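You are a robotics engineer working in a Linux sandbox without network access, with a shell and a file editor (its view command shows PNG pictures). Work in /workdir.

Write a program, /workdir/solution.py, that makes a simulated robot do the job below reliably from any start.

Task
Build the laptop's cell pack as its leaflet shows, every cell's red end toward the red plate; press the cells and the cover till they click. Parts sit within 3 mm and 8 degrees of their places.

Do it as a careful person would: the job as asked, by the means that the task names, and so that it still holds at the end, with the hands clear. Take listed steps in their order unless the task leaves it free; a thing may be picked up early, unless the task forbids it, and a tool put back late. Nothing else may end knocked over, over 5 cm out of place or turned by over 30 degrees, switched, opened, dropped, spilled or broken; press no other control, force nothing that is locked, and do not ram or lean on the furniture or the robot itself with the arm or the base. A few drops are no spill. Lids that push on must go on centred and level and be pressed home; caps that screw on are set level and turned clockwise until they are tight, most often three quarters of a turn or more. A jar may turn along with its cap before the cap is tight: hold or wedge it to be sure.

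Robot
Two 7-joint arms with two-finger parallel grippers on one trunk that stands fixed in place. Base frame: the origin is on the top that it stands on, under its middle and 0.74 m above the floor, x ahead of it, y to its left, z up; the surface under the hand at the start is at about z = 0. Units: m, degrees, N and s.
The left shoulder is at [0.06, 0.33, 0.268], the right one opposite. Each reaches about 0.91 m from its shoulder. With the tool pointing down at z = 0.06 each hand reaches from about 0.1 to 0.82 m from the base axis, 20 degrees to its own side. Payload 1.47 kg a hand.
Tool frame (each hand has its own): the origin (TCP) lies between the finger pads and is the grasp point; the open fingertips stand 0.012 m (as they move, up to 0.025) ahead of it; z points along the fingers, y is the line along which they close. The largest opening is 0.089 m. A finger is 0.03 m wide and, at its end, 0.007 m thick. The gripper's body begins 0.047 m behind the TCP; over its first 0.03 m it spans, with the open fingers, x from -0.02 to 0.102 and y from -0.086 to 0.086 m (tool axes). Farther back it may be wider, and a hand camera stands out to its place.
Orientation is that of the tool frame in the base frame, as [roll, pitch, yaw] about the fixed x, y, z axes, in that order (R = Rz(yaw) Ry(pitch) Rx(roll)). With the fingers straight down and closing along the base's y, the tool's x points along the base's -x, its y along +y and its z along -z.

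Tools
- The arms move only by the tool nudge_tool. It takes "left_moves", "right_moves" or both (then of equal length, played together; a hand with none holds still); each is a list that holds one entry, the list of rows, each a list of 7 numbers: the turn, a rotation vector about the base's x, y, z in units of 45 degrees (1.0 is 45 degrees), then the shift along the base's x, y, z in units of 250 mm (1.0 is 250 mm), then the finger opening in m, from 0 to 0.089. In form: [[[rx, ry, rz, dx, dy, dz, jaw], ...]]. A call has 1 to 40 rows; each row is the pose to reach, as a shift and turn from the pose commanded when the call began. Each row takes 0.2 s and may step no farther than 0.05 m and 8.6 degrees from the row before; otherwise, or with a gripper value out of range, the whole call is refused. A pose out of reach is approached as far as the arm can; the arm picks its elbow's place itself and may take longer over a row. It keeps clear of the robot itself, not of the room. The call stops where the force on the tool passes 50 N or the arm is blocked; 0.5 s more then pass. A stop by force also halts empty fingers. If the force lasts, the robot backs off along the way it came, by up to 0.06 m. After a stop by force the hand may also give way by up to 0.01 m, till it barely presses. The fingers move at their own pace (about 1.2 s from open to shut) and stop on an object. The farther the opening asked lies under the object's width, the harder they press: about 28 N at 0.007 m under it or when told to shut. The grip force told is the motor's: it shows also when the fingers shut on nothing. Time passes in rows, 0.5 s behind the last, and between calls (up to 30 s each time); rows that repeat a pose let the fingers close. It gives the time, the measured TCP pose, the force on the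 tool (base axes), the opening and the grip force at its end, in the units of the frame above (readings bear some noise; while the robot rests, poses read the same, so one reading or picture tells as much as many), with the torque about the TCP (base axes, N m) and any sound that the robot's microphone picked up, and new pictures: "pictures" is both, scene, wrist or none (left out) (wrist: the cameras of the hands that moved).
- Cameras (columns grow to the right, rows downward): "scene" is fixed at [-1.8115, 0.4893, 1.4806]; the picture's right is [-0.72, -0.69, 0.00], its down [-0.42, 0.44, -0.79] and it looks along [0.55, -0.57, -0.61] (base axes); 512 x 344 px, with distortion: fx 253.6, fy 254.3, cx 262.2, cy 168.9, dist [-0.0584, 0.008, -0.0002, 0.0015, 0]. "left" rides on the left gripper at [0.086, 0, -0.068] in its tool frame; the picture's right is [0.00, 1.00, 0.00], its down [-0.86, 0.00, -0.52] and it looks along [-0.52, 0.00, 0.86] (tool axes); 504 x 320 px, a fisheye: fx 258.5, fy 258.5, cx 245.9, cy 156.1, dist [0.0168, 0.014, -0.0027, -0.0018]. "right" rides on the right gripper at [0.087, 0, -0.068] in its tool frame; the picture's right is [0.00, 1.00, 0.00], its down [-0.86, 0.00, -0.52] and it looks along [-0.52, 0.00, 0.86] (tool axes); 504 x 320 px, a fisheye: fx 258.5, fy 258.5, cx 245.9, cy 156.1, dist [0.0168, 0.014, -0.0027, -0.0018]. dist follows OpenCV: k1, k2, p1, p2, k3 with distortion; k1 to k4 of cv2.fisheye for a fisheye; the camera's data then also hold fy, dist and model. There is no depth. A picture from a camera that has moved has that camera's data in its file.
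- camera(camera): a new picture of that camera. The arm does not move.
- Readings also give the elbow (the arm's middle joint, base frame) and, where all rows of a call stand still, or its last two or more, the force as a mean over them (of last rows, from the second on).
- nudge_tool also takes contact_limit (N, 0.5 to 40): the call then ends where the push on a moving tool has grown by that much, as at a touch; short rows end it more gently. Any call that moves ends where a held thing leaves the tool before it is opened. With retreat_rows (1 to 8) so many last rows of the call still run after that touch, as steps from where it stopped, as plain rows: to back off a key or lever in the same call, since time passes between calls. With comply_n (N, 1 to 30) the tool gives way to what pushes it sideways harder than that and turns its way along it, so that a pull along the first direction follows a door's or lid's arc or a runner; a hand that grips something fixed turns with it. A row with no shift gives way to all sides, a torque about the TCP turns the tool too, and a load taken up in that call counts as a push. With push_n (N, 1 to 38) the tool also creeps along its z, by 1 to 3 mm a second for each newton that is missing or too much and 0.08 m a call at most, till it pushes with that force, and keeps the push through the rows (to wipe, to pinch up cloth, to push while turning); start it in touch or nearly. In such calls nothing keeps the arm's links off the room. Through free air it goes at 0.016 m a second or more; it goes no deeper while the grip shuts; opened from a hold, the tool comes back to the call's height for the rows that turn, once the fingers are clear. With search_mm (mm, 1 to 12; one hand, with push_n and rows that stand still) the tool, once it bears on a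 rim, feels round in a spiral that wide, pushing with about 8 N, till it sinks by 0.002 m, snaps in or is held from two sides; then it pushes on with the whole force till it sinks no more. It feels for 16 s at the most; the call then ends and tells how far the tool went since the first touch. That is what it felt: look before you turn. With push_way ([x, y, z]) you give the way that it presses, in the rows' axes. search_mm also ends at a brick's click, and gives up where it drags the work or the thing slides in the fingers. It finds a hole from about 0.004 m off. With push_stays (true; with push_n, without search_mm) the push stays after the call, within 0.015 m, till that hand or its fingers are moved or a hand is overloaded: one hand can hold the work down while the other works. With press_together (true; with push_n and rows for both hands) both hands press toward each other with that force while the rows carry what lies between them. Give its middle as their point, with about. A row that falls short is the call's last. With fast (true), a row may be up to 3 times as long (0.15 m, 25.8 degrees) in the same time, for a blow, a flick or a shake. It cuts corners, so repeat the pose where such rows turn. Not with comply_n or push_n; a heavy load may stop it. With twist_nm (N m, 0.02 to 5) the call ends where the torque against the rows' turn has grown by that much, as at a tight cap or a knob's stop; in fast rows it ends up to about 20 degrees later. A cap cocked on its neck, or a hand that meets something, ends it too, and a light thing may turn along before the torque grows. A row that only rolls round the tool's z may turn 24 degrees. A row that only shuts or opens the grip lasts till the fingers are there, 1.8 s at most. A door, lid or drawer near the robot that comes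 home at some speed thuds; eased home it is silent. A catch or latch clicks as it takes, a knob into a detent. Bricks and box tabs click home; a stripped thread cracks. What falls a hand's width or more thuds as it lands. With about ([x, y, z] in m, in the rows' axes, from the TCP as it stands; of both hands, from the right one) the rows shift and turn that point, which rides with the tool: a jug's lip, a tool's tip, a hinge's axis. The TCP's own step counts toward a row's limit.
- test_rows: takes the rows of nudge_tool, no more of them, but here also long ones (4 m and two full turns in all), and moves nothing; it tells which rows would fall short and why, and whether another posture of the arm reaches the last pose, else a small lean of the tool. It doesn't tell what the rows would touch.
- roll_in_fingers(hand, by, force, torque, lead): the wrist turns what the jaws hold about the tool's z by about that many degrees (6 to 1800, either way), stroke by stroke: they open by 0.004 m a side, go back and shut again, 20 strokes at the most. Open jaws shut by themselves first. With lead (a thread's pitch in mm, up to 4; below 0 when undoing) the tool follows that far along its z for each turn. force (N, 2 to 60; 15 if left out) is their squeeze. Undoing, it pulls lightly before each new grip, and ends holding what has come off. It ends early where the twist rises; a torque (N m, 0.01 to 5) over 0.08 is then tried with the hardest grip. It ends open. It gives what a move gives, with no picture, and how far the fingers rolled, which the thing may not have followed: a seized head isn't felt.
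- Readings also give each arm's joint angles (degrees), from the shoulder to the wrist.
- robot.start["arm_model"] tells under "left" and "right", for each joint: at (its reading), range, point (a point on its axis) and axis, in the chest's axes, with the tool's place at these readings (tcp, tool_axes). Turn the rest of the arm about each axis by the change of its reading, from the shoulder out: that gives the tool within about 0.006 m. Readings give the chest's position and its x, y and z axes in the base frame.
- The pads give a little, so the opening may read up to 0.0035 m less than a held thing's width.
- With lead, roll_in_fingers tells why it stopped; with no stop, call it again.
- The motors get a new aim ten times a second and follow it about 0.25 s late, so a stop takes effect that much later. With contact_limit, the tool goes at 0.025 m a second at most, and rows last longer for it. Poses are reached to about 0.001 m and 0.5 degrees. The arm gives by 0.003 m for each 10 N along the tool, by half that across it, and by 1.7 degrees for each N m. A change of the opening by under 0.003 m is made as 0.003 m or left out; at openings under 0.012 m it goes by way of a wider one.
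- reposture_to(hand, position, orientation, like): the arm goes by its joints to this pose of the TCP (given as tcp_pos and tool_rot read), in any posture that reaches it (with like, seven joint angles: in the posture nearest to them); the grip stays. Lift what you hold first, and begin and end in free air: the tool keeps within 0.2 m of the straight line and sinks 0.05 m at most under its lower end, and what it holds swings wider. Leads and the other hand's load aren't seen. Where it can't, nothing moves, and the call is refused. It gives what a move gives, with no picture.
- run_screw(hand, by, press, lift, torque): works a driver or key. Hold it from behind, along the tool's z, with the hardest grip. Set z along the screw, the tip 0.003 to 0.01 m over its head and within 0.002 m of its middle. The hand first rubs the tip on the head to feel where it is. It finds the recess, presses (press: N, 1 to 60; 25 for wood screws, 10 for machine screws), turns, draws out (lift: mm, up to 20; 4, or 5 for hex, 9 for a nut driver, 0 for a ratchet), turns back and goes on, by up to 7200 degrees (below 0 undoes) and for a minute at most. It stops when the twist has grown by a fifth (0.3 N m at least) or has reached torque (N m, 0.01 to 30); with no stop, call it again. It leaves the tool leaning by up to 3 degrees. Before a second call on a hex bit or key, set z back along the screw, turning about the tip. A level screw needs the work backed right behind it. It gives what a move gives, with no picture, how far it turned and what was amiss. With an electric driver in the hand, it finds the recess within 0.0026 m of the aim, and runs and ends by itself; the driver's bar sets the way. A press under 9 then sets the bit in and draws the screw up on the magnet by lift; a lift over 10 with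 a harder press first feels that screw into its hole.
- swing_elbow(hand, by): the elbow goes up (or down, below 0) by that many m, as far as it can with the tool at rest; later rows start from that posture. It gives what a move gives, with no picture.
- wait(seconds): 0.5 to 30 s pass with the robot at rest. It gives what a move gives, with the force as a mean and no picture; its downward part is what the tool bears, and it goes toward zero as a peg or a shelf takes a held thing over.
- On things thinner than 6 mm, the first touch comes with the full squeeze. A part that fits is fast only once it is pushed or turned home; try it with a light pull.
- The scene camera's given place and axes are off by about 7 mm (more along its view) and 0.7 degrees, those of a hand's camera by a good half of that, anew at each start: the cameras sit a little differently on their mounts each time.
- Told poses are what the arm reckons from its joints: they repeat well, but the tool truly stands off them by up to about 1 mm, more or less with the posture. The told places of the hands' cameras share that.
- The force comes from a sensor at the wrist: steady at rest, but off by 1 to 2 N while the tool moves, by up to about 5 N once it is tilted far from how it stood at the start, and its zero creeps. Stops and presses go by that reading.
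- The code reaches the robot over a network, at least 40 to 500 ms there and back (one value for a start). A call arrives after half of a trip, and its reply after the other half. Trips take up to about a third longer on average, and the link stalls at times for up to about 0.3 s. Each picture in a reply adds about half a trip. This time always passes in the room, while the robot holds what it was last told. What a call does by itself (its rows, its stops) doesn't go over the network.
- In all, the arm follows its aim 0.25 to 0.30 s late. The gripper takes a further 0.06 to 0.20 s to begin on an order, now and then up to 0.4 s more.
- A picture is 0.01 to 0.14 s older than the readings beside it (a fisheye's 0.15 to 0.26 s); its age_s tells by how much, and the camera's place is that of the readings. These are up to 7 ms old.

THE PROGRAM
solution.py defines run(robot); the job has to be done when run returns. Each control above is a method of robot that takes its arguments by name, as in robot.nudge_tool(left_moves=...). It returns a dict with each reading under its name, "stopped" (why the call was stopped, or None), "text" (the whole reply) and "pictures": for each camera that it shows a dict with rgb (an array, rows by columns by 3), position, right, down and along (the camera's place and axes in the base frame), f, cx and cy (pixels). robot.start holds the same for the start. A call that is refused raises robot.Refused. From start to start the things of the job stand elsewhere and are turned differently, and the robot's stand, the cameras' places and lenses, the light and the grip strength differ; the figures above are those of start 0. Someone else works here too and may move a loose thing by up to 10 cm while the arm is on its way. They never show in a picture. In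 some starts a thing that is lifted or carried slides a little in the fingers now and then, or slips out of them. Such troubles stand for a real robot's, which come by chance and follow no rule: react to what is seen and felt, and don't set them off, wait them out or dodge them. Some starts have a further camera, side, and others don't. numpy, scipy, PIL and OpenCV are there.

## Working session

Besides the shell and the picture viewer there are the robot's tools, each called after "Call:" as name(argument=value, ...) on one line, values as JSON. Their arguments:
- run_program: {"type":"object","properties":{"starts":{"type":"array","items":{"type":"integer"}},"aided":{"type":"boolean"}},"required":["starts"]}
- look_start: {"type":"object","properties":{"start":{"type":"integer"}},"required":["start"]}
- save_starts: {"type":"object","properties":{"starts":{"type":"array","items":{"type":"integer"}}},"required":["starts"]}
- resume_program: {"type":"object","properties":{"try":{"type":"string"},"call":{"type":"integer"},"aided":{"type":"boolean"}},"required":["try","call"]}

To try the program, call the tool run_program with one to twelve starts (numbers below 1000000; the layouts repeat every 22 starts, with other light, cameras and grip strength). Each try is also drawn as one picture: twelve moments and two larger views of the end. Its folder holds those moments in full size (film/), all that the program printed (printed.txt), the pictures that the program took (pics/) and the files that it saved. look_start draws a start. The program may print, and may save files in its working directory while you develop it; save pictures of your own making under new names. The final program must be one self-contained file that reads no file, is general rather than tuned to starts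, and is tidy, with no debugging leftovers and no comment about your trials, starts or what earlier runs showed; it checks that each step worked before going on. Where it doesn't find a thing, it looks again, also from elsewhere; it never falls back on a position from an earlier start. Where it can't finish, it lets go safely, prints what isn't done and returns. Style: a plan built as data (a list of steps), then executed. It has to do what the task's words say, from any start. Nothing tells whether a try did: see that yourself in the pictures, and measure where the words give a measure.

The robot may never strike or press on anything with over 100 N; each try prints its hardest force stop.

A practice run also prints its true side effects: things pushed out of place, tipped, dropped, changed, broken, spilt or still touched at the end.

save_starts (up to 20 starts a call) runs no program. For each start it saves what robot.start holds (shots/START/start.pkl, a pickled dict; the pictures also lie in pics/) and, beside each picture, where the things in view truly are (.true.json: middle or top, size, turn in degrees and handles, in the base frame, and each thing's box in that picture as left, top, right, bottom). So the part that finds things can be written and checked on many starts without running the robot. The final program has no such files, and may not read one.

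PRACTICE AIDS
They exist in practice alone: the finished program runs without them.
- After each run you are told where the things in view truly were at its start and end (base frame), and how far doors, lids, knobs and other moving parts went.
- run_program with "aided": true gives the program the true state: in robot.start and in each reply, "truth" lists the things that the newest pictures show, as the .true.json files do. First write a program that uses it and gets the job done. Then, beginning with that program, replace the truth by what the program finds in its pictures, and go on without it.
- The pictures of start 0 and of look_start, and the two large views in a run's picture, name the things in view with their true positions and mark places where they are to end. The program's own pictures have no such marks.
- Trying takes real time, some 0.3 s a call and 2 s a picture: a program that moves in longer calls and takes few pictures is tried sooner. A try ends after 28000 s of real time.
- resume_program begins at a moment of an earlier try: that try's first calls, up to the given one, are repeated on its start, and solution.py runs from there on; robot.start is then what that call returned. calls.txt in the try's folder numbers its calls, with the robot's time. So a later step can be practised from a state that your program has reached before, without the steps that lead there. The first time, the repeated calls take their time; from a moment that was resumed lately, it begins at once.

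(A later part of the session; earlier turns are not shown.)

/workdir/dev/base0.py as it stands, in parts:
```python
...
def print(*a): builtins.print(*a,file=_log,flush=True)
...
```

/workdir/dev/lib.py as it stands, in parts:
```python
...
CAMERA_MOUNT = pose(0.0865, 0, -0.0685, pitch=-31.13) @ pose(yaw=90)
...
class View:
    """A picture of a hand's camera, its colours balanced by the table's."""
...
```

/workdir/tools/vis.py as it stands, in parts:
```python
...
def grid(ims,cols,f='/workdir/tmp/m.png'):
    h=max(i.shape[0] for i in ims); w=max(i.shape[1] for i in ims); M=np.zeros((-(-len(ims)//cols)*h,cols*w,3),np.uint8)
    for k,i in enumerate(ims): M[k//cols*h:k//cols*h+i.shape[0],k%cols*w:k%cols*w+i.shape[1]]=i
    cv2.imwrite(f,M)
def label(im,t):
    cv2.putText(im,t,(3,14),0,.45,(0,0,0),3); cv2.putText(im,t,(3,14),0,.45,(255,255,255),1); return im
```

```bash
cd /workdir && cat solution.py; cat tools/v2.py tools/mont.py tools/lay.py; cat dev/exp2.py dev/exp3.py dev/exp4.py; ls runs runs/012_start17 shots/0 shots/0/pics; head -c 3000 tmp/dump.txt
```

```text
import numpy as np, cv2, pickle, builtins
_log=open('log.txt','w')
def print(*a): builtins.print(*a,file=_log,flush=True)
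from scipy.spatial.transform import Rotation as Rot
def down(yaw, pitch=0.0):
    return Rot.from_euler('z', yaw, degrees=True) * Rot.from_euler('y', -pitch, degrees=True) * Rot.from_euler('y', 180, degrees=True)
class Bot:
    def __init__(s, robot):
        s.r = robot; s.last = robot.start; s.jaw = {h: s.last[h+'_finger_gap'] for h in ('left','right')}; s.shots=[]
    def pose(s, h):
        return np.array(s.last[h+'_tcp_pos']), Rot.from_euler('xyz', s.last[h+'_tool_rot'], degrees=True)
    def move(s, h, p=None, R=None, jaw=None, step=0.045, hold=0, **kw):
        p0, R0 = s.pose(h)
        p = p0 if p is None else np.array(p, float); R = R0 if R is None else R
        if jaw is not None: s.jaw[h] = jaw
        rv = (R*R0.inv()).as_rotvec(degrees=True); d = p-p0
        n = max(1, int(np.ceil(max(np.linalg.norm(d)/step, np.linalg.norm(rv)/8))))
        rows = [[*(rv*k/n/45), *(d*k/n/.25), min(s.jaw[h],0.089)] for k in range(1, n+1)]
        rows += [rows[-1]]*hold
        rows=[[float(v) for v in r] for r in rows]
        s.last = s.r.nudge_tool(**{h+'_moves':[rows]}, **kw)
        q,Q=s.pose(h)
        print(h,'->',np.round(p,4),'err',np.round((q-p)*1e3,1),round((Q*R.inv()).magnitude()*57.3,1),'J',s.last[h+'_joint angles'],'F',s.last[h+'_force'],'gap',s.last[h+'_finger_gap'],s.last['stopped'])
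        return s.last
    def snap(s, h, tag=''):
        r = s.r.camera(camera=h)
        pic = r['pictures'][h]
        s.shots.append(dict(tag=tag,hand=h,pic=pic,tcp=s.last[h+'_tcp_pos'],rot=s.last[h+'_tool_rot'],q=s.last[h+'_joint angles'],gap=s.last[h+'_finger_gap'],keys=list(r.keys()),truth=r.get('truth')))
        return pic
    def save(s):
        pickle.dump(s.shots, open('shots.pkl','wb'))
def thing(truth, name):
    ts = truth['things'] if isinstance(truth, dict) else truth
    return [t for t in ts if name in t['name']]
import numpy as np
SIDE = {'left': 1.0, 'right': -1.0}
UPPER = np.array([0.0525, 0.0, 0.293]); FORE = np.array([-0.0775, 0.0, 0.3425]); HAND = np.array([-0.076, 0.0, 0.2468])
LIMITS = np.radians([[-175, 175], [-116, 118], [-175, 175], [-3, 181], [-175, 175], [-95, 178], [-175, 175]])
FLIP = np.diag([-1.0, -1.0, 1.0])
def rz(a):
    c, s, o = np.cos(a), np.sin(a), np.zeros_like(a, float)
    return np.moveaxis(np.array([[c, -s, o], [s, c, o], [o, o, o + 1]]), (0, 1), (-2, -1))
def ry(a):
    c, s, o = np.cos(a), np.sin(a), np.zeros_like(a, float)
    return np.moveaxis(np.array([[c, o, s], [o, o + 1, o], [-s, o, c]]), (0, 1), (-2, -1))
def shoulder(hand): return np.array([0.06, 0.33 * SIDE[hand], 0.268])
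def signs(hand): return np.array([-SIDE[hand], 1, -SIDE[hand], 1, -SIDE[hand], 1, -SIDE[hand]])
def fk(hand, q):
    q = np.asarray(q) * signs(hand)
    r3 = rz(q[..., 0]) @ ry(q[..., 1]) @ rz(q[..., 2]); r4 = r3 @ ry(q[..., 3])
    r6 = r4 @ rz(q[..., 4]) @ ry(q[..., 5])
    e = shoulder(hand) + r3 @ UPPER; w = e + r4 @ FORE
    return e, w, w + r6 @ HAND, r6 @ rz(q[..., 6]) @ FLIP
def ik(hand, p, R, step=2.0):
    q7 = np.radians(np.arange(-174, 174.1, step))
    r6 = R @ FLIP @ rz(-q7)
    d = p - r6 @ HAND - shoulder(hand)
    a, b = np.linalg.norm(UPPER), np.linalg.norm(FORE)
    out = []
    with np.errstate(invalid='ignore'):
        q4 = np.arctan2(UPPER[0], UPPER[2]) - np.arctan2(FORE[0], FORE[2]) + np.arccos(((d * d).sum(1) - a * a - b * b) / (2 * a * b))
        d4 = ry(-q4) @ UPPER + FORE
        d6 = np.einsum('nij,ni->nj', r6, d)
        for branch in (1, -1):
            q6 = np.arctan2(-d6[:, 0], d6[:, 2]) + branch * np.arccos(d4[:, 2] / np.hypot(d6[:, 0], d6[:, 2]))
            d5 = np.einsum('nij,nj->ni', ry(q6), d6)
            q5 = np.arctan2(-d5[:, 1] / d4[:, 0], d5[:, 0] / d4[:, 0])
            r3 = r6 @ ry(-q6) @ rz(-q5) @ ry(-q4)
            for s in (1, -1):
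                out.append(np.stack([np.arctan2(s * r3[:, 1, 2], s * r3[:, 0, 2]), s * np.arccos(r3[:, 2, 2]),
                                     np.arctan2(s * r3[:, 2, 1], -s * r3[:, 2, 0]), q4, q5, (q6 + np.pi) % (2 * np.pi) - np.pi, q7], 1))
    q = np.vstack(out) * signs(hand)
    return q[((q > LIMITS[:, 0]) & (q < LIMITS[:, 1])).all(1)]
LINK_BALLS = {
    2: [(0, 0.075, 0, .06), (0, 0.075, 0.06, .055), (0, 0.035, 0.12, .058), (0, 0, 0.17, .05)],
    3: [(0, 0, 0.22, .05), (0.03, -0.005, 0.26, .052), (0.0525, 0.0, 0.293, .052)],
    4: [(0, -0.075, 0, .058), (-0.04, -0.07, 0.05, .055), (-0.07, -0.035, 0.10, .055), (-0.0775, 0, 0.15, .046), (-0.0775, 0, 0.2, .044)],
    5: [(0, -0.02, -0.095, .048), (0, -0.05, -0.05, .04), (0, -0.055, 0, .044)],
    6: [(0, 0, 0, .05), (-0.076, 0, -0.02, .046), (-0.076, 0, 0.04, .044), (-0.04, 0, 0.0, .048)]}
def balls(hand, q):
    q = np.asarray(q) * signs(hand)
    r2 = rz(q[..., 0]) @ ry(q[..., 1]); r3 = r2 @ rz(q[..., 2]); r4 = r3 @ ry(q[..., 3]); r5 = r4 @ rz(q[..., 4]); r6 = r5 @ ry(q[..., 5])
    s = shoulder(hand); e = s + r3 @ UPPER; w = e + r4 @ FORE
    out=[]
    for k,o,r in ((2,s,r2),(3,s,r3),(4,e,r4),(5,w,r5),(6,w,r6)):
        for b in LINK_BALLS[k]: out.append((k,o+r@(np.array(b[:3])*[1,-SIDE[hand],1]),b[3]))
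    return out
def best_q(h, p, R, q0=None, std=False):
    q = ik(h, np.array(p,float), R.as_matrix())
    if not len(q): return None
    m = np.degrees(np.minimum(q-LIMITS[:,0], LIMITS[:,1]-q).min(1)); e = fk(h,q)[0]
    sc = np.minimum(m,15)+60*e[:,2] - 3*(abs(q[:,4])>2.2) - 1.0*abs(q[:,2])
    if q0 is not None: sc -= 0.3*abs(q-np.radians(q0)).sum(1)
    return np.degrees(q[np.argmax(sc)])
def repost(b, h, p, R, like=None):
    like = best_q(h,p,R,b.last[h+'_joint angles']) if like is None else like
    if like is None: print('no ik',p); return False
    try:
        t=b.last['time_s']
        b.last = b.r.reposture_to(hand=h, position=[float(v) for v in p], orientation=[float(v) for v in R.as_euler('xyz',degrees=True)], like=[float(v) for v in like])
        print(h,'REP',np.round(p,3),np.round(like),'->',b.last[h+'_joint angles'],b.last[h+'_tcp_pos'],b.last['stopped'],'dt %.1f'%(b.last['time_s']-t))
        return True
    except b.r.Refused as e:
        print(h,'REP refused',np.round(p,3),np.round(like),e); return False
def run(robot):
    b=Bot(robot); h='right'; rng=np.random.default_rng(0)
    p0=np.array([.35,-.15,.10]); R=down(60)
    repost(b,h,p0,R)
    cmd=p0.copy(); data=[]
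    def go(tag,ps,hold=0,**kw):
        nonlocal cmd
        rows=[[0,0,0,*[float(v) for v in (p-cmd)/.25],.089] for p in ps]; rows+=rows[-1:]*hold
        r=robot.nudge_tool(right_moves=[rows],**kw); cmd=np.array(ps[-1],float)
        e=(np.array(r['right_tcp_pos'])-cmd)*1e3; w=(Rot.from_euler('xyz',r['right_tool_rot'],degrees=True)*R.inv()).as_rotvec(degrees=True)
        print(tag,np.round((cmd-p0)*1e3,1),'err',np.round(e,1),np.round(w,2),r['right_joint angles'],list(r['pictures']) if 'pictures' in r else '')
    go('zero',[cmd],pictures='wrist')
    for k in range(4):
        go('up',[p0+[0,0,.04]]); go('down',[p0])
    for k in range(6):
        d=rng.normal(0,.012,3); go('away',[p0+d]); go('back',[p0])
    for k in range(8): go('slow',[cmd-[0,0,.001*j] for j in (1,2,3)])
    for k in range(12): go('x.25',[cmd+[.00025,0,0]])
    for k in range(12): go('y.25',[cmd+[0,.00025,0]])
    for k in range(4): go('hold',[cmd],hold=5)
    t=cmd.copy()
    for k in range(8):
        d=rng.normal(0,.003,3); go('wig',[t+d,t+d,t])
    for k in range(4): go('lim',[cmd-[0,0,.002*j] for j in (1,2,3)],contact_limit=3)
from vis import *
import time
HE=pickle.load(open('tmp/views.pkl','rb'))[1]
V=[]
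RIBS=[Solid(box((-101.5,101.5),(y-1.2,y+1.2),(2,11))) for y in(20.2,-2,-24.2)]+[Solid(box((x-.7,x+.7),(-27,27),(2,12))) for x in(-106.8,106.8)]
class Two:
    def __init__(s,*shapes): s.shapes=shapes
    def outline(s,eye): return [np.concatenate(c) for c in zip(*[h.outline(eye) for h in s.shapes])]
for st,run in ((11,6),(17,6),(19,6),(19,7)):
    A=pickle.load(open(f'runs/00{run}_start{st}/shots.pkl','rb')); t=[t for t in A[0]['truth'] if 'lower' in t['name']][0]
    for s in A:
        if run==6 and s['tag']!='shell': continue
        x=HE[st,s['hand']]; S=pose(t['centre'][0]+x[6]*MM,t['centre'][1]+x[7]*MM,0,yaw=t['yaw']+x[8]); T=tool_of(s['tcp'],s['rot'])
        V.append([View(s['pic'],T,he_mount(x),[(hand_shape(s['gap']),T)]),S])
V=V[:72:2]+V[72:]
def cost(shape):
    c=0;n=0
    for v,S in V:
        e=find_edges(v,shape,S,2); m=e.misses(S)[e.clear]; c+=np.log1p((m/.4)**2).sum(); n+=len(m)
    return c/n
def tune(make,p,keys,step=.25):
    for k in keys:
        c=[cost(make(**{**p,k:p[k]+d})) for d in(-step,0,step)]
        den=c[0]+c[2]-2*c[1]; d=np.clip(step*.5*(c[0]-c[2])/den,-2*step,2*step) if den>0 else step*np.sign(c[0]-c[2])
        p[k]=round(float(p[k]+d),2)
    print(p,round(c[1],3),flush=True)
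pm=dict(mx=17.45,my=-1.0,dy=11.1,dx=69,mz=2.3,sx=5.6,sy=5.6,pl=4.2,pw=1.0)
po=dict(a=108.6,b=28.7,h=4.5,la=107.5,lb=27.2,lh=12,z0=.3)
mk=lambda **p:Shape(*mark_shape(**p),*RIBS); ol=lambda **p:Shape(*shell_shape(**p))
t=time.time()
for it in range(3):
    tune(mk,pm,['sx','sy','pl','pw','mx','my','mz','dx','dy']); tune(ol,po,list(po))
    sh=Two(mk(**pm),ol(**po)); r=[]
    for it in V:
        f=fit([it[0]],sh,it[1],[1,1,.3,.1,.1,1],(2,2)); d=inverse(it[1])@f.place; r.append([*d[:3,3]*1e3,heading(d),f.match,f.count]); it[1]=f.place
    print(np.mean(r,0),np.std(r,0),time.time()-t)
grid([draw(v,[(sh,S,())],2,(900,400)) for v,S in V[3::6]],2)
import sys,cv2,numpy as np
def mont(files,cols,scale,out,rot=False,gam=1):
    ims=[]
    for f in files:
        im=cv2.imread(f)
        if rot: im=cv2.rotate(im,cv2.ROTATE_180)
        im=(255*(im/255.)**gam).astype(np.uint8)
        im=cv2.resize(im,None,fx=scale,fy=scale,interpolation=cv2.INTER_CUBIC if scale>=1 else cv2.INTER_AREA)
        cv2.putText(im,f[-32:],(3,12),cv2.FONT_HERSHEY_SIMPLEX,.4,(0,255,255),1)
        ims.append(im)
    h=max(i.shape[0] for i in ims);w=max(i.shape[1] for i in ims)
    rows=(len(ims)+cols-1)//cols
    M=np.zeros((rows*h,cols*w,3),np.uint8)
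    for k,i in enumerate(ims): M[k//cols*h:k//cols*h+i.shape[0],k%cols*w:k%cols*w+i.shape[1]]=i
    cv2.imwrite(out,M)
if __name__=='__main__':
    a=sys.argv[1:]
    rot='-r' in a
    if rot:a.remove('-r')
    g='-g' in a
    if g:a.remove('-g')
    mont(a[3:],int(a[1]),float(a[2]),a[0],rot,0.55 if g else 1)
import json,glob,pickle,numpy as np
import cv2
ims=[]
for s in range(24):
    st=pickle.load(open(f'shots/{s}/start.pkl','rb'))
    T={}
    for f in glob.glob(f'shots/{s}/**/*.true.json',recursive=True):
        d=json.load(open(f))
        d=d['things'] if isinstance(d,dict) else d
        for t in d:
            if 'centre' not in t: continue
            T[(t['name'],tuple(t['centre']))]=t
    pickle.dump(list(T.values()),open(f'tmp/truth{s}.pkl','wb'))
    im=np.full((260,440,3),255,np.uint8); k=300
    f=lambda p:(int(220+40-p[1]*k),int(235-p[0]*k))
    for y in(.33,-.33): cv2.circle(im,f((.06,y)),int(.063*k),(128,128,128),-1)
    cv2.circle(im,f((0,0)),int(.05*k),(0,0,0),-1)
    for t in T.values():
        n=t['name']; a=np.radians(t['yaw']); R=np.array([[np.cos(a),-np.sin(a)],[np.sin(a),np.cos(a)]]); c=np.array(t['centre'][:2])
        P=np.array([[1,1],[1,-1],[-1,-1],[-1,1]])*np.array(t['size'][:2])/2@R.T+c
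        col=(0,160,0) if 'cell' in n and 'rest' not in n else (200,120,255) if 'pink' in n else (0,0,0) if 'shell' in n else (255,0,0) if 'cover' in n else (150,150,150)
        cv2.polylines(im,[np.array([f(p) for p in P])],True,col,1)
        if ('cell' in n and 'rest' not in n) or 'shell' in n or 'cover' in n: cv2.circle(im,f(c+R[:,0]*t['size'][0]/2),3,(0,0,255),-1)
    for h in('left','right'): cv2.drawMarker(im,f(st[h+'_tcp_pos']),(0,128,255),cv2.MARKER_CROSS,8)
    cv2.putText(im,str(s),(5,20),0,.6,(0,0,0),2); cv2.rectangle(im,(0,0),(439,259),(0,0,0))
    ims.append(im)
cv2.imwrite('tmp/m.png',np.vstack([np.hstack(ims[i:i+4]) for i in range(0,24,4)]))
def press(b,h,p,R,N=30):
    grip(b,h,0.0)
    b.move(h,p+[0,0,.01],R); fine(b,h,p,R)
    r=touch(b,h,.02,lim=3)
    for k in range(12):
        r=b.move(h,b.pose(h)[0]+[0,0,-.001],R,hold=2)
        print('      z',r[h+'_tcp_pos'][2],r[h+'_force'],[k for k in r if 'sound' in k], [l for l in r['text'].split('\n') if 'click' in l or 'sound' in l or 'heard' in l])
        if r[h+'_force'][2]>N: break
    b.move(h,p+[0,0,.03],R)
def run(robot):
    b=Bot(robot); h='right'
    b.move('left',[.3,.25,.25],down(0))
    x,y=0.351,-0.308; R=down(-96+180)
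    repost(b,h,[x,y,.12],R)
    grip(b,h,.02)
    b.move(h,[x,y,.06],R); tr(b,h,'board')
    fine(b,h,np.array([x,y,.0175+TIP]),R)
    grip(b,h,0.0)
    b.move(h,[x,y,.06],R,step=.01)
    b.move(h,[x,y,.10],R); tr(b,h,'board')
    R=down(SY+180)
    b.move(h,sh(0,23.4,100),R)
    b.move(h,sh(0,23.4,70),R);  tr(b,h,'board,shell')
    fine(b,h,sh(0,23.4,60),R); tr(b,h,'board,shell')
    touch(b,h,.026); tr(b,h,'board,shell')
    grip(b,h,.013)
    b.move(h,sh(0,23.4,80),R); tr(b,h,'board,shell')
    for (x,y,a),(sx,sy) in [((0.506,-0.256,93),(69,9.1)),((0.442,-0.16,74),(0,9.1))]:
        R=down(a)
        b.move(h,[.4,y,.12],R); grip(b,h,.04)
        b.move(h,[x,y,.08],R); tr(b,h,'cell')
        fine(b,h,np.array([x,y,.005+TIP]),R)
        grip(b,h,.008)
        b.move(h,[x,y,.10],R); tr(b,h,'cell')
        b.move(h,[.4,y,.12],R)
        R=down(SY)
        repost(b,h,sh(sx,sy,110),R)
        b.move(h,sh(sx,sy,70),R); tr(b,h,'cell,shell')
        fine(b,h,sh(sx,sy,52),R); tr(b,h,'cell,shell')
        touch(b,h,.02); tr(b,h,'cell,shell')
        grip(b,h,.022)
        b.move(h,sh(sx,sy,80),R); tr(b,h,'cell,shell,board,plate')
        press(b,h,sh(sx,sy,56),R); tr(b,h,'cell,shell,board,plate')
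    b.save()
def snd(r): return [(k,r[k]) for k in r if k not in KEYS], [l for l in r['text'].split('\n') if any(w in l for w in('click','sound','heard','thud'))]
def press(b,h,p,R,N=40):
    b.move(h,p+[0,0,.01],R); fine(b,h,p,R)
    r=touch(b,h,.02,lim=3)
    for k in range(20):
        r=b.move(h,b.pose(h)[0]+[0,0,-.001],R,hold=2)
        print('      z',r[h+'_tcp_pos'][2],r[h+'_force'],snd(r))
        if r[h+'_force'][2]>N: break
    b.move(h,p+[0,0,.03],R)
def run(robot):
    global KEYS
    KEYS=set(robot.start)
    b=Bot(robot); h='right'; b.jaw[h]=0
    b.last=robot.wait(seconds=0.5)
    R=down(SY)
    press(b,h,sh(69,9.1,50),R); tr(b,h,'cell,shell,board,plate')
    b.save()
def snd(r): return r.get('heard')
def press(b,h,p,R,N=45):
    b.move(h,p+[0,0,.01],R); fine(b,h,p,R)
    r=touch(b,h,.02,lim=3)
    for k in range(20):
        p0=b.pose(h)[0]
        r=b.move(h,p0+[0,0,-.001],R,hold=2)
        print('      z',r[h+'_tcp_pos'][2],r[h+'_force'],snd(r))
        if r[h+'_force'][2]>N: break
    b.move(h,p+[0,0,.03],R)
def run(robot):
    b=Bot(robot); h='right'; b.jaw[h]=0
    b.last=robot.wait(seconds=0.5)
    R=down(-91)
    b.move(h,[.363,-.086,.11],R,jaw=.078); tr(b,h,'cover')
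    b.move(h,[.363,-.086,.06],R); tr(b,h,'cover')
    fine(b,h,np.array([.363,-.086,.028]),R)
    grip(b,h,.045)
    b.move(h,[.363,-.086,.09],R); tr(b,h,'cover')
    R=down(SY)
    b.move(h,sh(0,0,90),R); tr(b,h,'cover,shell')
    fine(b,h,sh(0,0,53),R); tr(b,h,'cover,shell')
    touch(b,h,.03); tr(b,h,'cover,shell')
    for k in range(3):
        r=b.move(h,b.pose(h)[0]+[0,0,-.001],R,hold=2)
        print('      z',r[h+'_tcp_pos'][2],r[h+'_force'],snd(r))
    grip(b,h,.07)
    b.move(h,sh(0,0,90),R); tr(b,h,'cover,shell')
    grip(b,h,0)
    press(b,h,sh(0,0,56),R); tr(b,h,'cover,shell')
    b.move(h,sh(0,0,130),R)
    b.move(h,sh(0,-30,70),down(SY+90)); tr(b,h,'cover,shell')
    b.save()
runs:
003_start1
004_start0
005_start2
006_start11
006_start17
006_start19
007_start19
008_start18
009_start17
010_start17
011_start17
012_start17
013_start17

runs/012_start17:
calls.txt
film
film.png
log.txt
pics
printed.txt
shots.pkl
solution.py

shots/0:
pics
start.pkl

shots/0/pics:
000_left.json
000_left.png
000_left.true.json
000_right.json
000_right.png
000_right.true.json
000_scene.json
000_scene.png
000_scene.true.json
== 0 [0.3415, 0.1916, 0.3431] [0.448, -0.1166, 0.2675] ['scene', 'right', 'left']
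    battery cover [0.359, 0.026, 0.01] [0.218, 0.058, 0.02] -87.0 0 
    battery leaflet [0.633, 0.036, 0.133] [0.42, 0.193, 0.265] -87.0 0 
    black contact plate [0.363, 0.212, 0.014] [0.003, 0.047, 0.018] -90.0 0 
    green guard board [0.327, -0.215, 0.014] [0.096, 0.002, 0.018] -58.0 0 
    green lithium cell [0.091, -0.215, 0.009] [0.065, 0.018, 0.018] -35.0 68 
    green lithium cell [0.119, -0.254, 0.009] [0.065, 0.018, 0.018] 2.0 87 
    green lithium cell [0.151, 0.108, 0.009] [0.065, 0.018, 0.018] 179.0 0 
    green lithium cell [0.453, 0.134, 0.009] [0.065, 0.018, 0.018] -39.0 0 
    green lithium cell [0.466, -0.062, 0.009] [0.065, 0.018, 0.018] -98.0 0 
    green lithium cell [0.536, 0.34, 0.009] [0.065, 0.018, 0.018] -125.0 0 
    lower battery shell [0.269, 0.011, 0.006] [0.218, 0.058, 0.012] -93.0 0 
    pink board rack [0.327, -0.215, 0.006] [0.12, 0.044, 0.011] -58.0 0 
    pink plate rack [0.363, 0.232, 0.006] [0.15, 0.06, 0.011] -90.0 0 
    red contact plate [0.363, 0.252, 0.014] [0.003, 0.047, 0.018] -90.0 0 
    white contact plate [0.363, 0.172, 0.014] [0.003, 0.047, 0.018] -90.0 0 
    white contact plate [0.363, 0.292, 0.014] [0.003, 0.047, 0.018] -90.0 0 
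== 1 [0.418, 0.1988, 0.2462] [0.3751, -0.1123, 0.3171] ['scene', 'right', 'left', 'side']
    battery cover [0.449, 0.079, 0.01] [0.218, 0.058, 0.02] -90.0 0 
    black contact plate [0.36, 0.18, 0.014] [0.003, 0.047, 0.018] -97.0 0 
    green guard board [0.349, -0.245, 0.014] [0.096, 0.002, 0.018] -78.0 0 
    green lithium cell [0.157, -0.013, 0.009] [0.065, 0.018, 0.018] -117.0 0 
    green lithium cell [0.191, -0.291, 0.012] [0.065, 0.018, 0.018] -49.0 5 
    green lithium cell [0.227, 0.359, 0.009] [0.065, 0.018, 0.018] 107.0 0 
    green lithium cell [0.435, -0.134, 0.009] [0.065, 0.018, 0.018] -164.0 0 
    green lithium cell [0.437, -0.231, 0.009] [0.065, 0.018, 0.018] 29.0 0 
    green lithium cell [0.515, 0.198, 0.009] [0.065, 0.018, 0.018] 109.0 0 
    lower battery shell [0.275, -0.031, 0.006] [0.218, 0.058, 0.012] -97.0 0 
    pink board rack [0.349, -0.245, 0.006] [0.12, 0.044, 0.011] -78.0 0 
    pink cell rest [0.258, 0.2, 0.004] [0.14, 0.08, 0.008] -90.0 0 
    pink plate rack [0.363, 0.2, 0.006] [0.15, 0.06, 0.011] -97.0 0 
    red contact plate [0.365, 0.22, 0.014] [0.003, 0.047, 0.018] -97.0 0 
    white contact plate [0.355, 0.14, 0.014] [0.003, 0.047, 0.018] -97.0 0 
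    white contact plate [0.37, 0.259, 0.014] [0.003, 0.047, 0.018] -97.0 0 
== 2 [0.3896, 0.5313, 0.3275] [0.4631, 0.0098, 0.33] ['scene', 'right', 'left', 'side']
    battery cover [0.466, 0.07, 0.01] [0.218, 0.058, 0.02] -94.0 0 
    black contact plate [0.358, 0.498, 0.014] [0.003, 0.047, 0.018] -87.0 0 
    green guard board [0.354, 0.102, 0.014] [0.096, 0.002, 0.018] -98.0 0 
    green lithium cell [0.143, 0.151, 0.009] [0.065, 0.018, 0.018] -124.0 0 
    green lithium cell [0.17, 0.54, 0.009] [0
```

View /workdir/start0/pics/000_right.png

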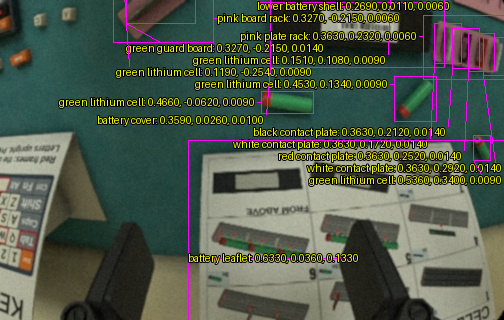

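View /workdir/start0/pics/000_left.png

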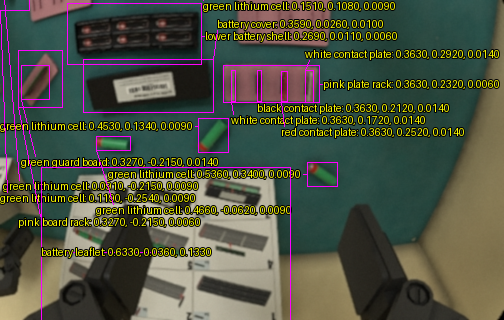

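```bash
cd /workdir && python3 tools/lay.py && python3 - <<'E'
import pickle
st=pickle.load(open('shots/0/start.pkl','rb'))
print([k for k in st]); print({k:(v if k!='rgb' else v.shape) for k,v in st['pictures']['left'].items()})
print(st['text'][:1500])
E
cat dev/exp_common.py; cat runs/012_start17/calls.txt | head -20
```

```text
['stopped', 'text', 'time_s', 'left_tcp_pos', 'left_tool_rot', 'left_force', 'left_moment', 'left_finger_gap', 'left_grasp_force', 'left_joint angles', 'left_elbow', 'right_tcp_pos', 'right_tool_rot', 'right_force', 'right_moment', 'right_finger_gap', 'right_grasp_force', 'right_joint angles', 'right_elbow', 'chest position', 'chest axes', 'pictures', 'arm_model']
{'position': array([0.2538, 0.1922, 0.4118]), 'right': array([ 2.e-04,  1.e+00, -7.e-04]), 'down': array([8.552e-01, 3.000e-04, 5.185e-01]), 'along': array([ 5.185e-01, -7.000e-04, -8.552e-01]), 'f': 258.5, 'cx': 245.9, 'cy': 156.1, 'fy': 258.5, 'dist': array([ 0.0168,  0.014 , -0.0027, -0.0018]), 'model': 'fisheye', 'age_s': 0.208, 'rgb': (320, 504, 3)}
time_s: 0.0
left_tcp_pos: [0.3415, 0.1916, 0.3431]
left_tool_rot: [-180.0, 0.1, 179.9]
left_force: [0.0, 0.0, 0.0]
left_moment: [0.0, 0.0, 0.0]
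left_finger_gap: 0.0888
left_grasp_force: 0.1
left_joint angles: [62.7, -36.7, -25.4, 126.7, -14.9, 87.3, -137.5]
left_elbow: [0.0171, 0.4621, 0.5312]
right_tcp_pos: [0.448, -0.1166, 0.2675]
right_tool_rot: [-180.0, 0.0, -180.0]
right_force: [0.0, 0.0, 0.0]
right_moment: [0.0, 0.0, 0.0]
right_finger_gap: 0.0888
right_grasp_force: 0.1
right_joint angles: [37.0, -6.5, -7.8, 117.5, -1.0, 69.0, -150.4]
right_elbow: [0.0789, -0.3248, 0.5651]
chest position: [0.0001, -0.0, 0.268]
chest axes: [[1.0, -0.0004, 0.0], [0.0004, 1.0, 0.0], [0.0, 0.0, 1.0]]
def Rz(d): return Rot.from_euler('z',d,degrees=True)
SH=np.array([0.26892,-0.082,0]); SY=-91.65
def sh(x,y,z): return SH+Rz(SY).apply([x*1e-3,y*1e-3,z*1e-3])
TIP=0.0245
def fine(b,h,p,R,n=2):
    for k in range(n):
        b.move(h,p,R,hold=1)
        q,Q=b.pose(h)
        if np.linalg.norm(q-p)<.0004: break
def touch(b,h,dz,lim=3,step=.002):
    p,R=b.pose(h)
    r=b.move(h,p+[0,0,-dz],R,step=step,contact_limit=lim)
    print('   touch z',r[h+'_tcp_pos'],r[h+'_force'],r[h+'_moment'],r['stopped']); print('   TEXT',r['text'][:200].replace('\n',' | '))
    return r
def grip(b,h,j):
    r=b.move(h,jaw=j,hold=0) if False else None
    b.jaw[h]=j
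    b.last=r=b.r.nudge_tool(**{h+'_moves':[[[0,0,0,0,0,0,j]]]})
    print('   grip',j,'->',r[h+'_finger_gap'],r[h+'_grasp_force'],r[h+'_force'],r['time_s'])
def tr(b,h,name=''):
    b.snap(h)
    for t in b.shots[-1]['truth']:
        if any(n in t['name'] for n in name.split(',')): print('      T',t['name'],t['centre'],t['yaw'],t['tilt'])
1 2.5 s nudge_tool
2 4.0 s reposture_to
3 5.9 s nudge_tool
4 7.0 s nudge_tool
5 7.2 s camera
6 8.4 s nudge_tool
7 9.6 s nudge_tool
8 11.1 s nudge_tool
9 12.2 s nudge_tool
10 13.2 s nudge_tool
11 13.4 s camera
12 16.0 s nudge_tool
13 17.1 s nudge_tool
14 17.3 s camera
15 18.5 s nudge_tool
16 19.6 s nudge_tool
17 19.8 s camera
18 22.3 s nudge_tool
19 22.5 s camera
20 23.9 s nudge_tool
```

View /workdir/tmp/m.png

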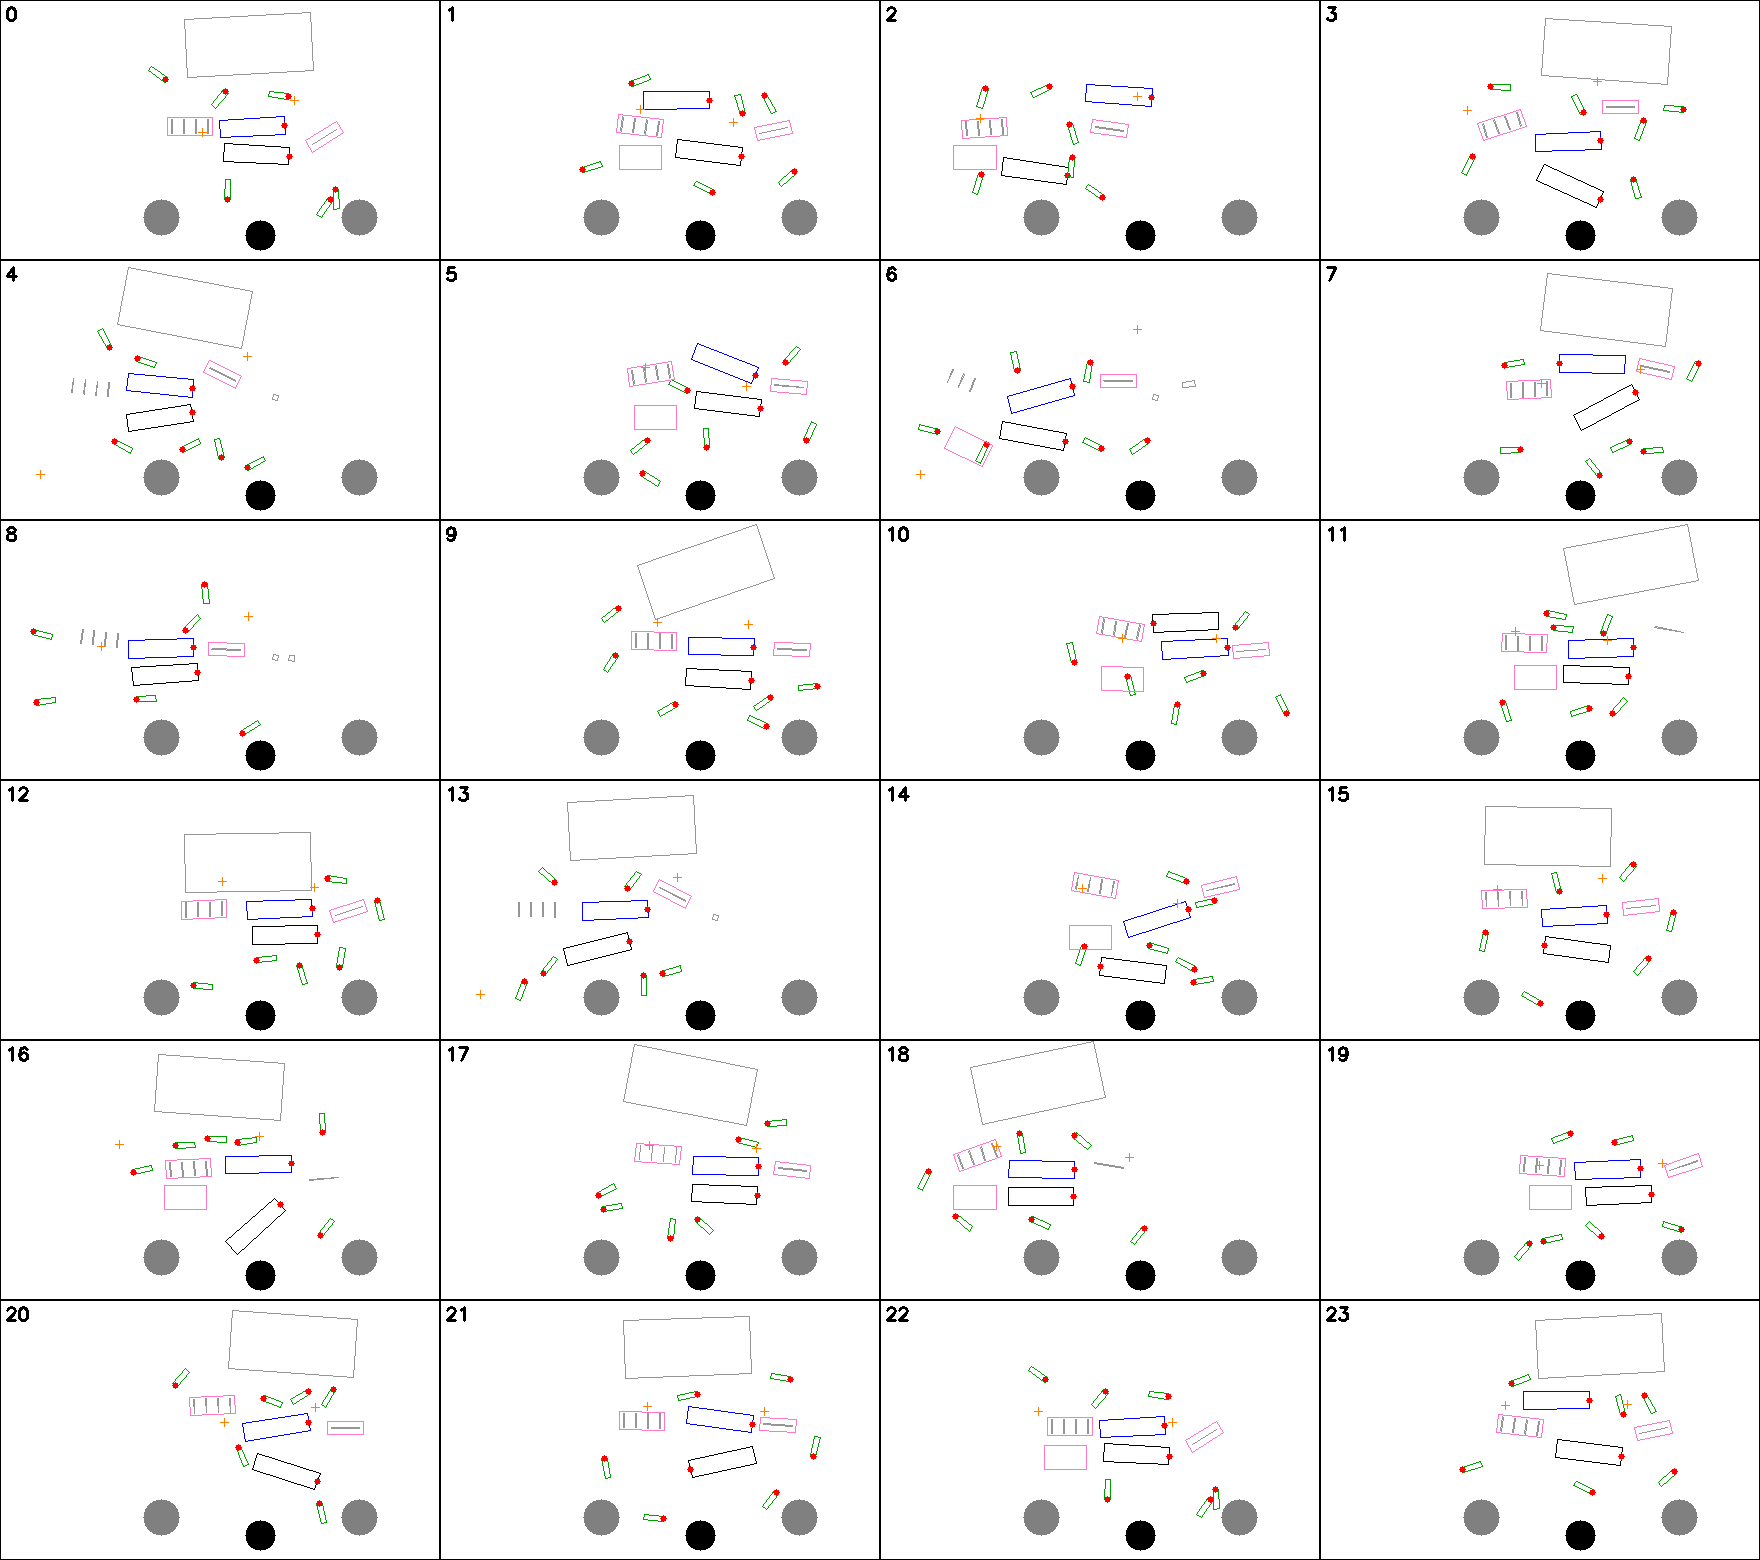

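```bash
cd /workdir && cat > tools/ls.py <<'E'
import pickle,sys
for r in sys.argv[1:]:
    A=pickle.load(open(f'runs/{r}/shots.pkl','rb')); print(r,len(A))
    print('  '+' | '.join(f"{i}:{s['tag']}{s['hand'][0]} {s['tcp'][0]:.2f},{s['tcp'][1]:.2f},{s['tcp'][2]:.3f} g{s['gap']*1e3:.0f}" for i,s in enumerate(A)))
E
python3 tools/ls.py 009_start17 010_start17 012_start17 006_start11; ls runs/009_start17/pics | head
```

```text
009_start17 24
  0:l 0.41,0.16,0.060 g18 | 1:l 0.41,0.16,0.100 g3 | 2:l 0.26,-0.19,0.060 g3 | 3:l 0.26,-0.19,0.051 g3 | 4:l 0.26,-0.19,0.039 g3 | 5:l 0.26,-0.18,0.080 g13 | 6:l 0.40,0.12,0.060 g18 | 7:l 0.40,0.12,0.101 g3 | 8:l 0.27,0.02,0.060 g3 | 9:l 0.27,0.02,0.051 g3 | 10:l 0.27,0.02,0.038 g3 | 11:l 0.27,0.02,0.080 g13 | 12:l 0.40,0.08,0.060 g18 | 13:l 0.40,0.08,0.101 g3 | 14:l 0.27,-0.12,0.061 g3 | 15:l 0.27,-0.12,0.052 g3 | 16:l 0.27,-0.12,0.038 g3 | 17:l 0.27,-0.12,0.080 g13 | 18:l 0.41,0.20,0.060 g18 | 19:l 0.41,0.20,0.100 g3 | 20:l 0.27,-0.05,0.060 g3 | 21:l 0.27,-0.05,0.051 g3 | 22:l 0.27,-0.05,0.038 g3 | 23:l 0.27,-0.05,0.081 g13
010_start17 20
  0:r 0.35,-0.31,0.060 g20 | 1:r 0.35,-0.31,0.101 g2 | 2:r 0.29,-0.08,0.070 g2 | 3:r 0.29,-0.08,0.060 g2 | 4:r 0.29,-0.08,0.040 g2 | 5:r 0.29,-0.08,0.080 g13 | 6:r 0.51,-0.26,0.080 g40 | 7:r 0.51,-0.26,0.100 g18 | 8:r 0.28,-0.15,0.070 g18 | 9:r 0.28,-0.15,0.052 g18 | 10:r 0.28,-0.15,0.050 g18 | 11:r 0.28,-0.15,0.079 g22 | 12:r 0.28,-0.15,0.086 g0 | 13:r 0.43,-0.16,0.095 g40 | 14:r 0.43,-0.16,0.081 g8 | 15:r 0.28,-0.08,0.070 g8 | 16:r 0.28,-0.08,0.053 g8 | 17:r 0.28,-0.08,0.037 g8 | 18:r 0.28,-0.08,0.080 g22 | 19:r 0.28,-0.08,0.081 g0
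012_start17 9
  0:r 0.36,-0.09,0.110 g77 | 1:r 0.36,-0.09,0.060 g78 | 2:r 0.36,-0.09,0.090 g58 | 3:r 0.27,-0.08,0.090 g58 | 4:r 0.27,-0.08,0.052 g58 | 5:r 0.27,-0.08,0.040 g58 | 6:r 0.27,-0.08,0.090 g70 | 7:r 0.26,-0.09,0.068 g0 | 8:r 0.24,-0.08,0.070 g0
006_start11 34
  0:shelll 0.31,-0.06,0.109 g89 | 1:shelll 0.30,-0.00,0.046 g89 | 2:shelll 0.30,-0.11,0.044 g89 | 3:shelll 0.27,0.03,0.119 g89 | 4:shelll 0.27,-0.07,0.045 g89 | 5:shelll 0.27,0.03,0.045 g89 | 6:shelll 0.23,-0.05,0.111 g89 | 7:shelll 0.24,-0.10,0.044 g89 | 8:shelll 0.24,-0.00,0.045 g89 | 9:shelll 0.26,-0.13,0.120 g89 | 10:shelll 0.27,-0.03,0.046 g89 | 11:shelll 0.26,-0.13,0.045 g89 | 12:fingersl 0.25,0.00,0.300 g89 | 13:fingersl 0.25,-0.00,0.300 g60 | 14:fingersl 0.25,0.00,0.300 g40 | 15:fingersl 0.25,-0.00,0.300 g18 | 16:fingersl 0.25,0.00,0.300 g0 | 17:shellr 0.31,-0.06,0.110 g89 | 18:shellr 0.30,-0.01,0.045 g89 | 19:shellr 0.30,-0.10,0.045 g89 | 20:shellr 0.27,0.03,0.120 g89 | 21:shellr 0.27,-0.07,0.045 g89 | 22:shellr 0.27,0.03,0.045 g89 | 23:shellr 0.23,-0.05,0.110 g89 | 24:shellr 0.23,-0.10,0.045 g89 | 25:shellr 0.24,-0.00,0.045 g89 | 26:shellr 0.26,-0.13,0.120 g89 | 27:shellr 0.27,-0.03,0.045 g89 | 28:shellr 0.26,-0.13,0.045 g89 | 29:fingersr 0.25,-0.00,0.300 g89 | 30:fingersr 0.25,0.00,0.300 g60 | 31:fingersr 0.25,0.00,0.299 g40 | 32:fingersr 0.25,-0.00,0.300 g18 | 33:fingersr 0.25,-0.00,0.300 g0
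000_left.json
000_left.png
000_right.json
000_right.png
000_scene.json
000_scene.png
000_side.json
000_side.png
006_left.json
006_left.png
```

```bash
cd /workdir && cat > tools/sh.py <<'E'
from vis import *
def shot(r,i):
    s=pickle.load(open(f'/workdir/runs/{r}/shots.pkl','rb'))[i]; return s
if __name__=='__main__':
    cols=int(sys.argv[1]); k=float(sys.argv[2]); ims=[]
    for a in sys.argv[3:]:
        r,i=a.split(':')
        for j in i.split(','):
            s=shot(r,int(j)); v=View(s['pic'],np.eye(4),CAMERA_MOUNT)
            im=(255*np.clip(v.rgb[...,::-1]/255,0,1)**.7).astype(np.uint8)[::-1,::-1]
            ims.append(label(cv2.resize(im,None,fx=k,fy=k,interpolation=cv2.INTER_CUBIC),f'{r}:{j}'))
    grid(ims,cols)
E
python3 tools/sh.py 3 1.25 009_start17:0,1,14,23 010_start17:0,1,6,8,11 012_start17:0,3,8
```

```text
(no output)
```

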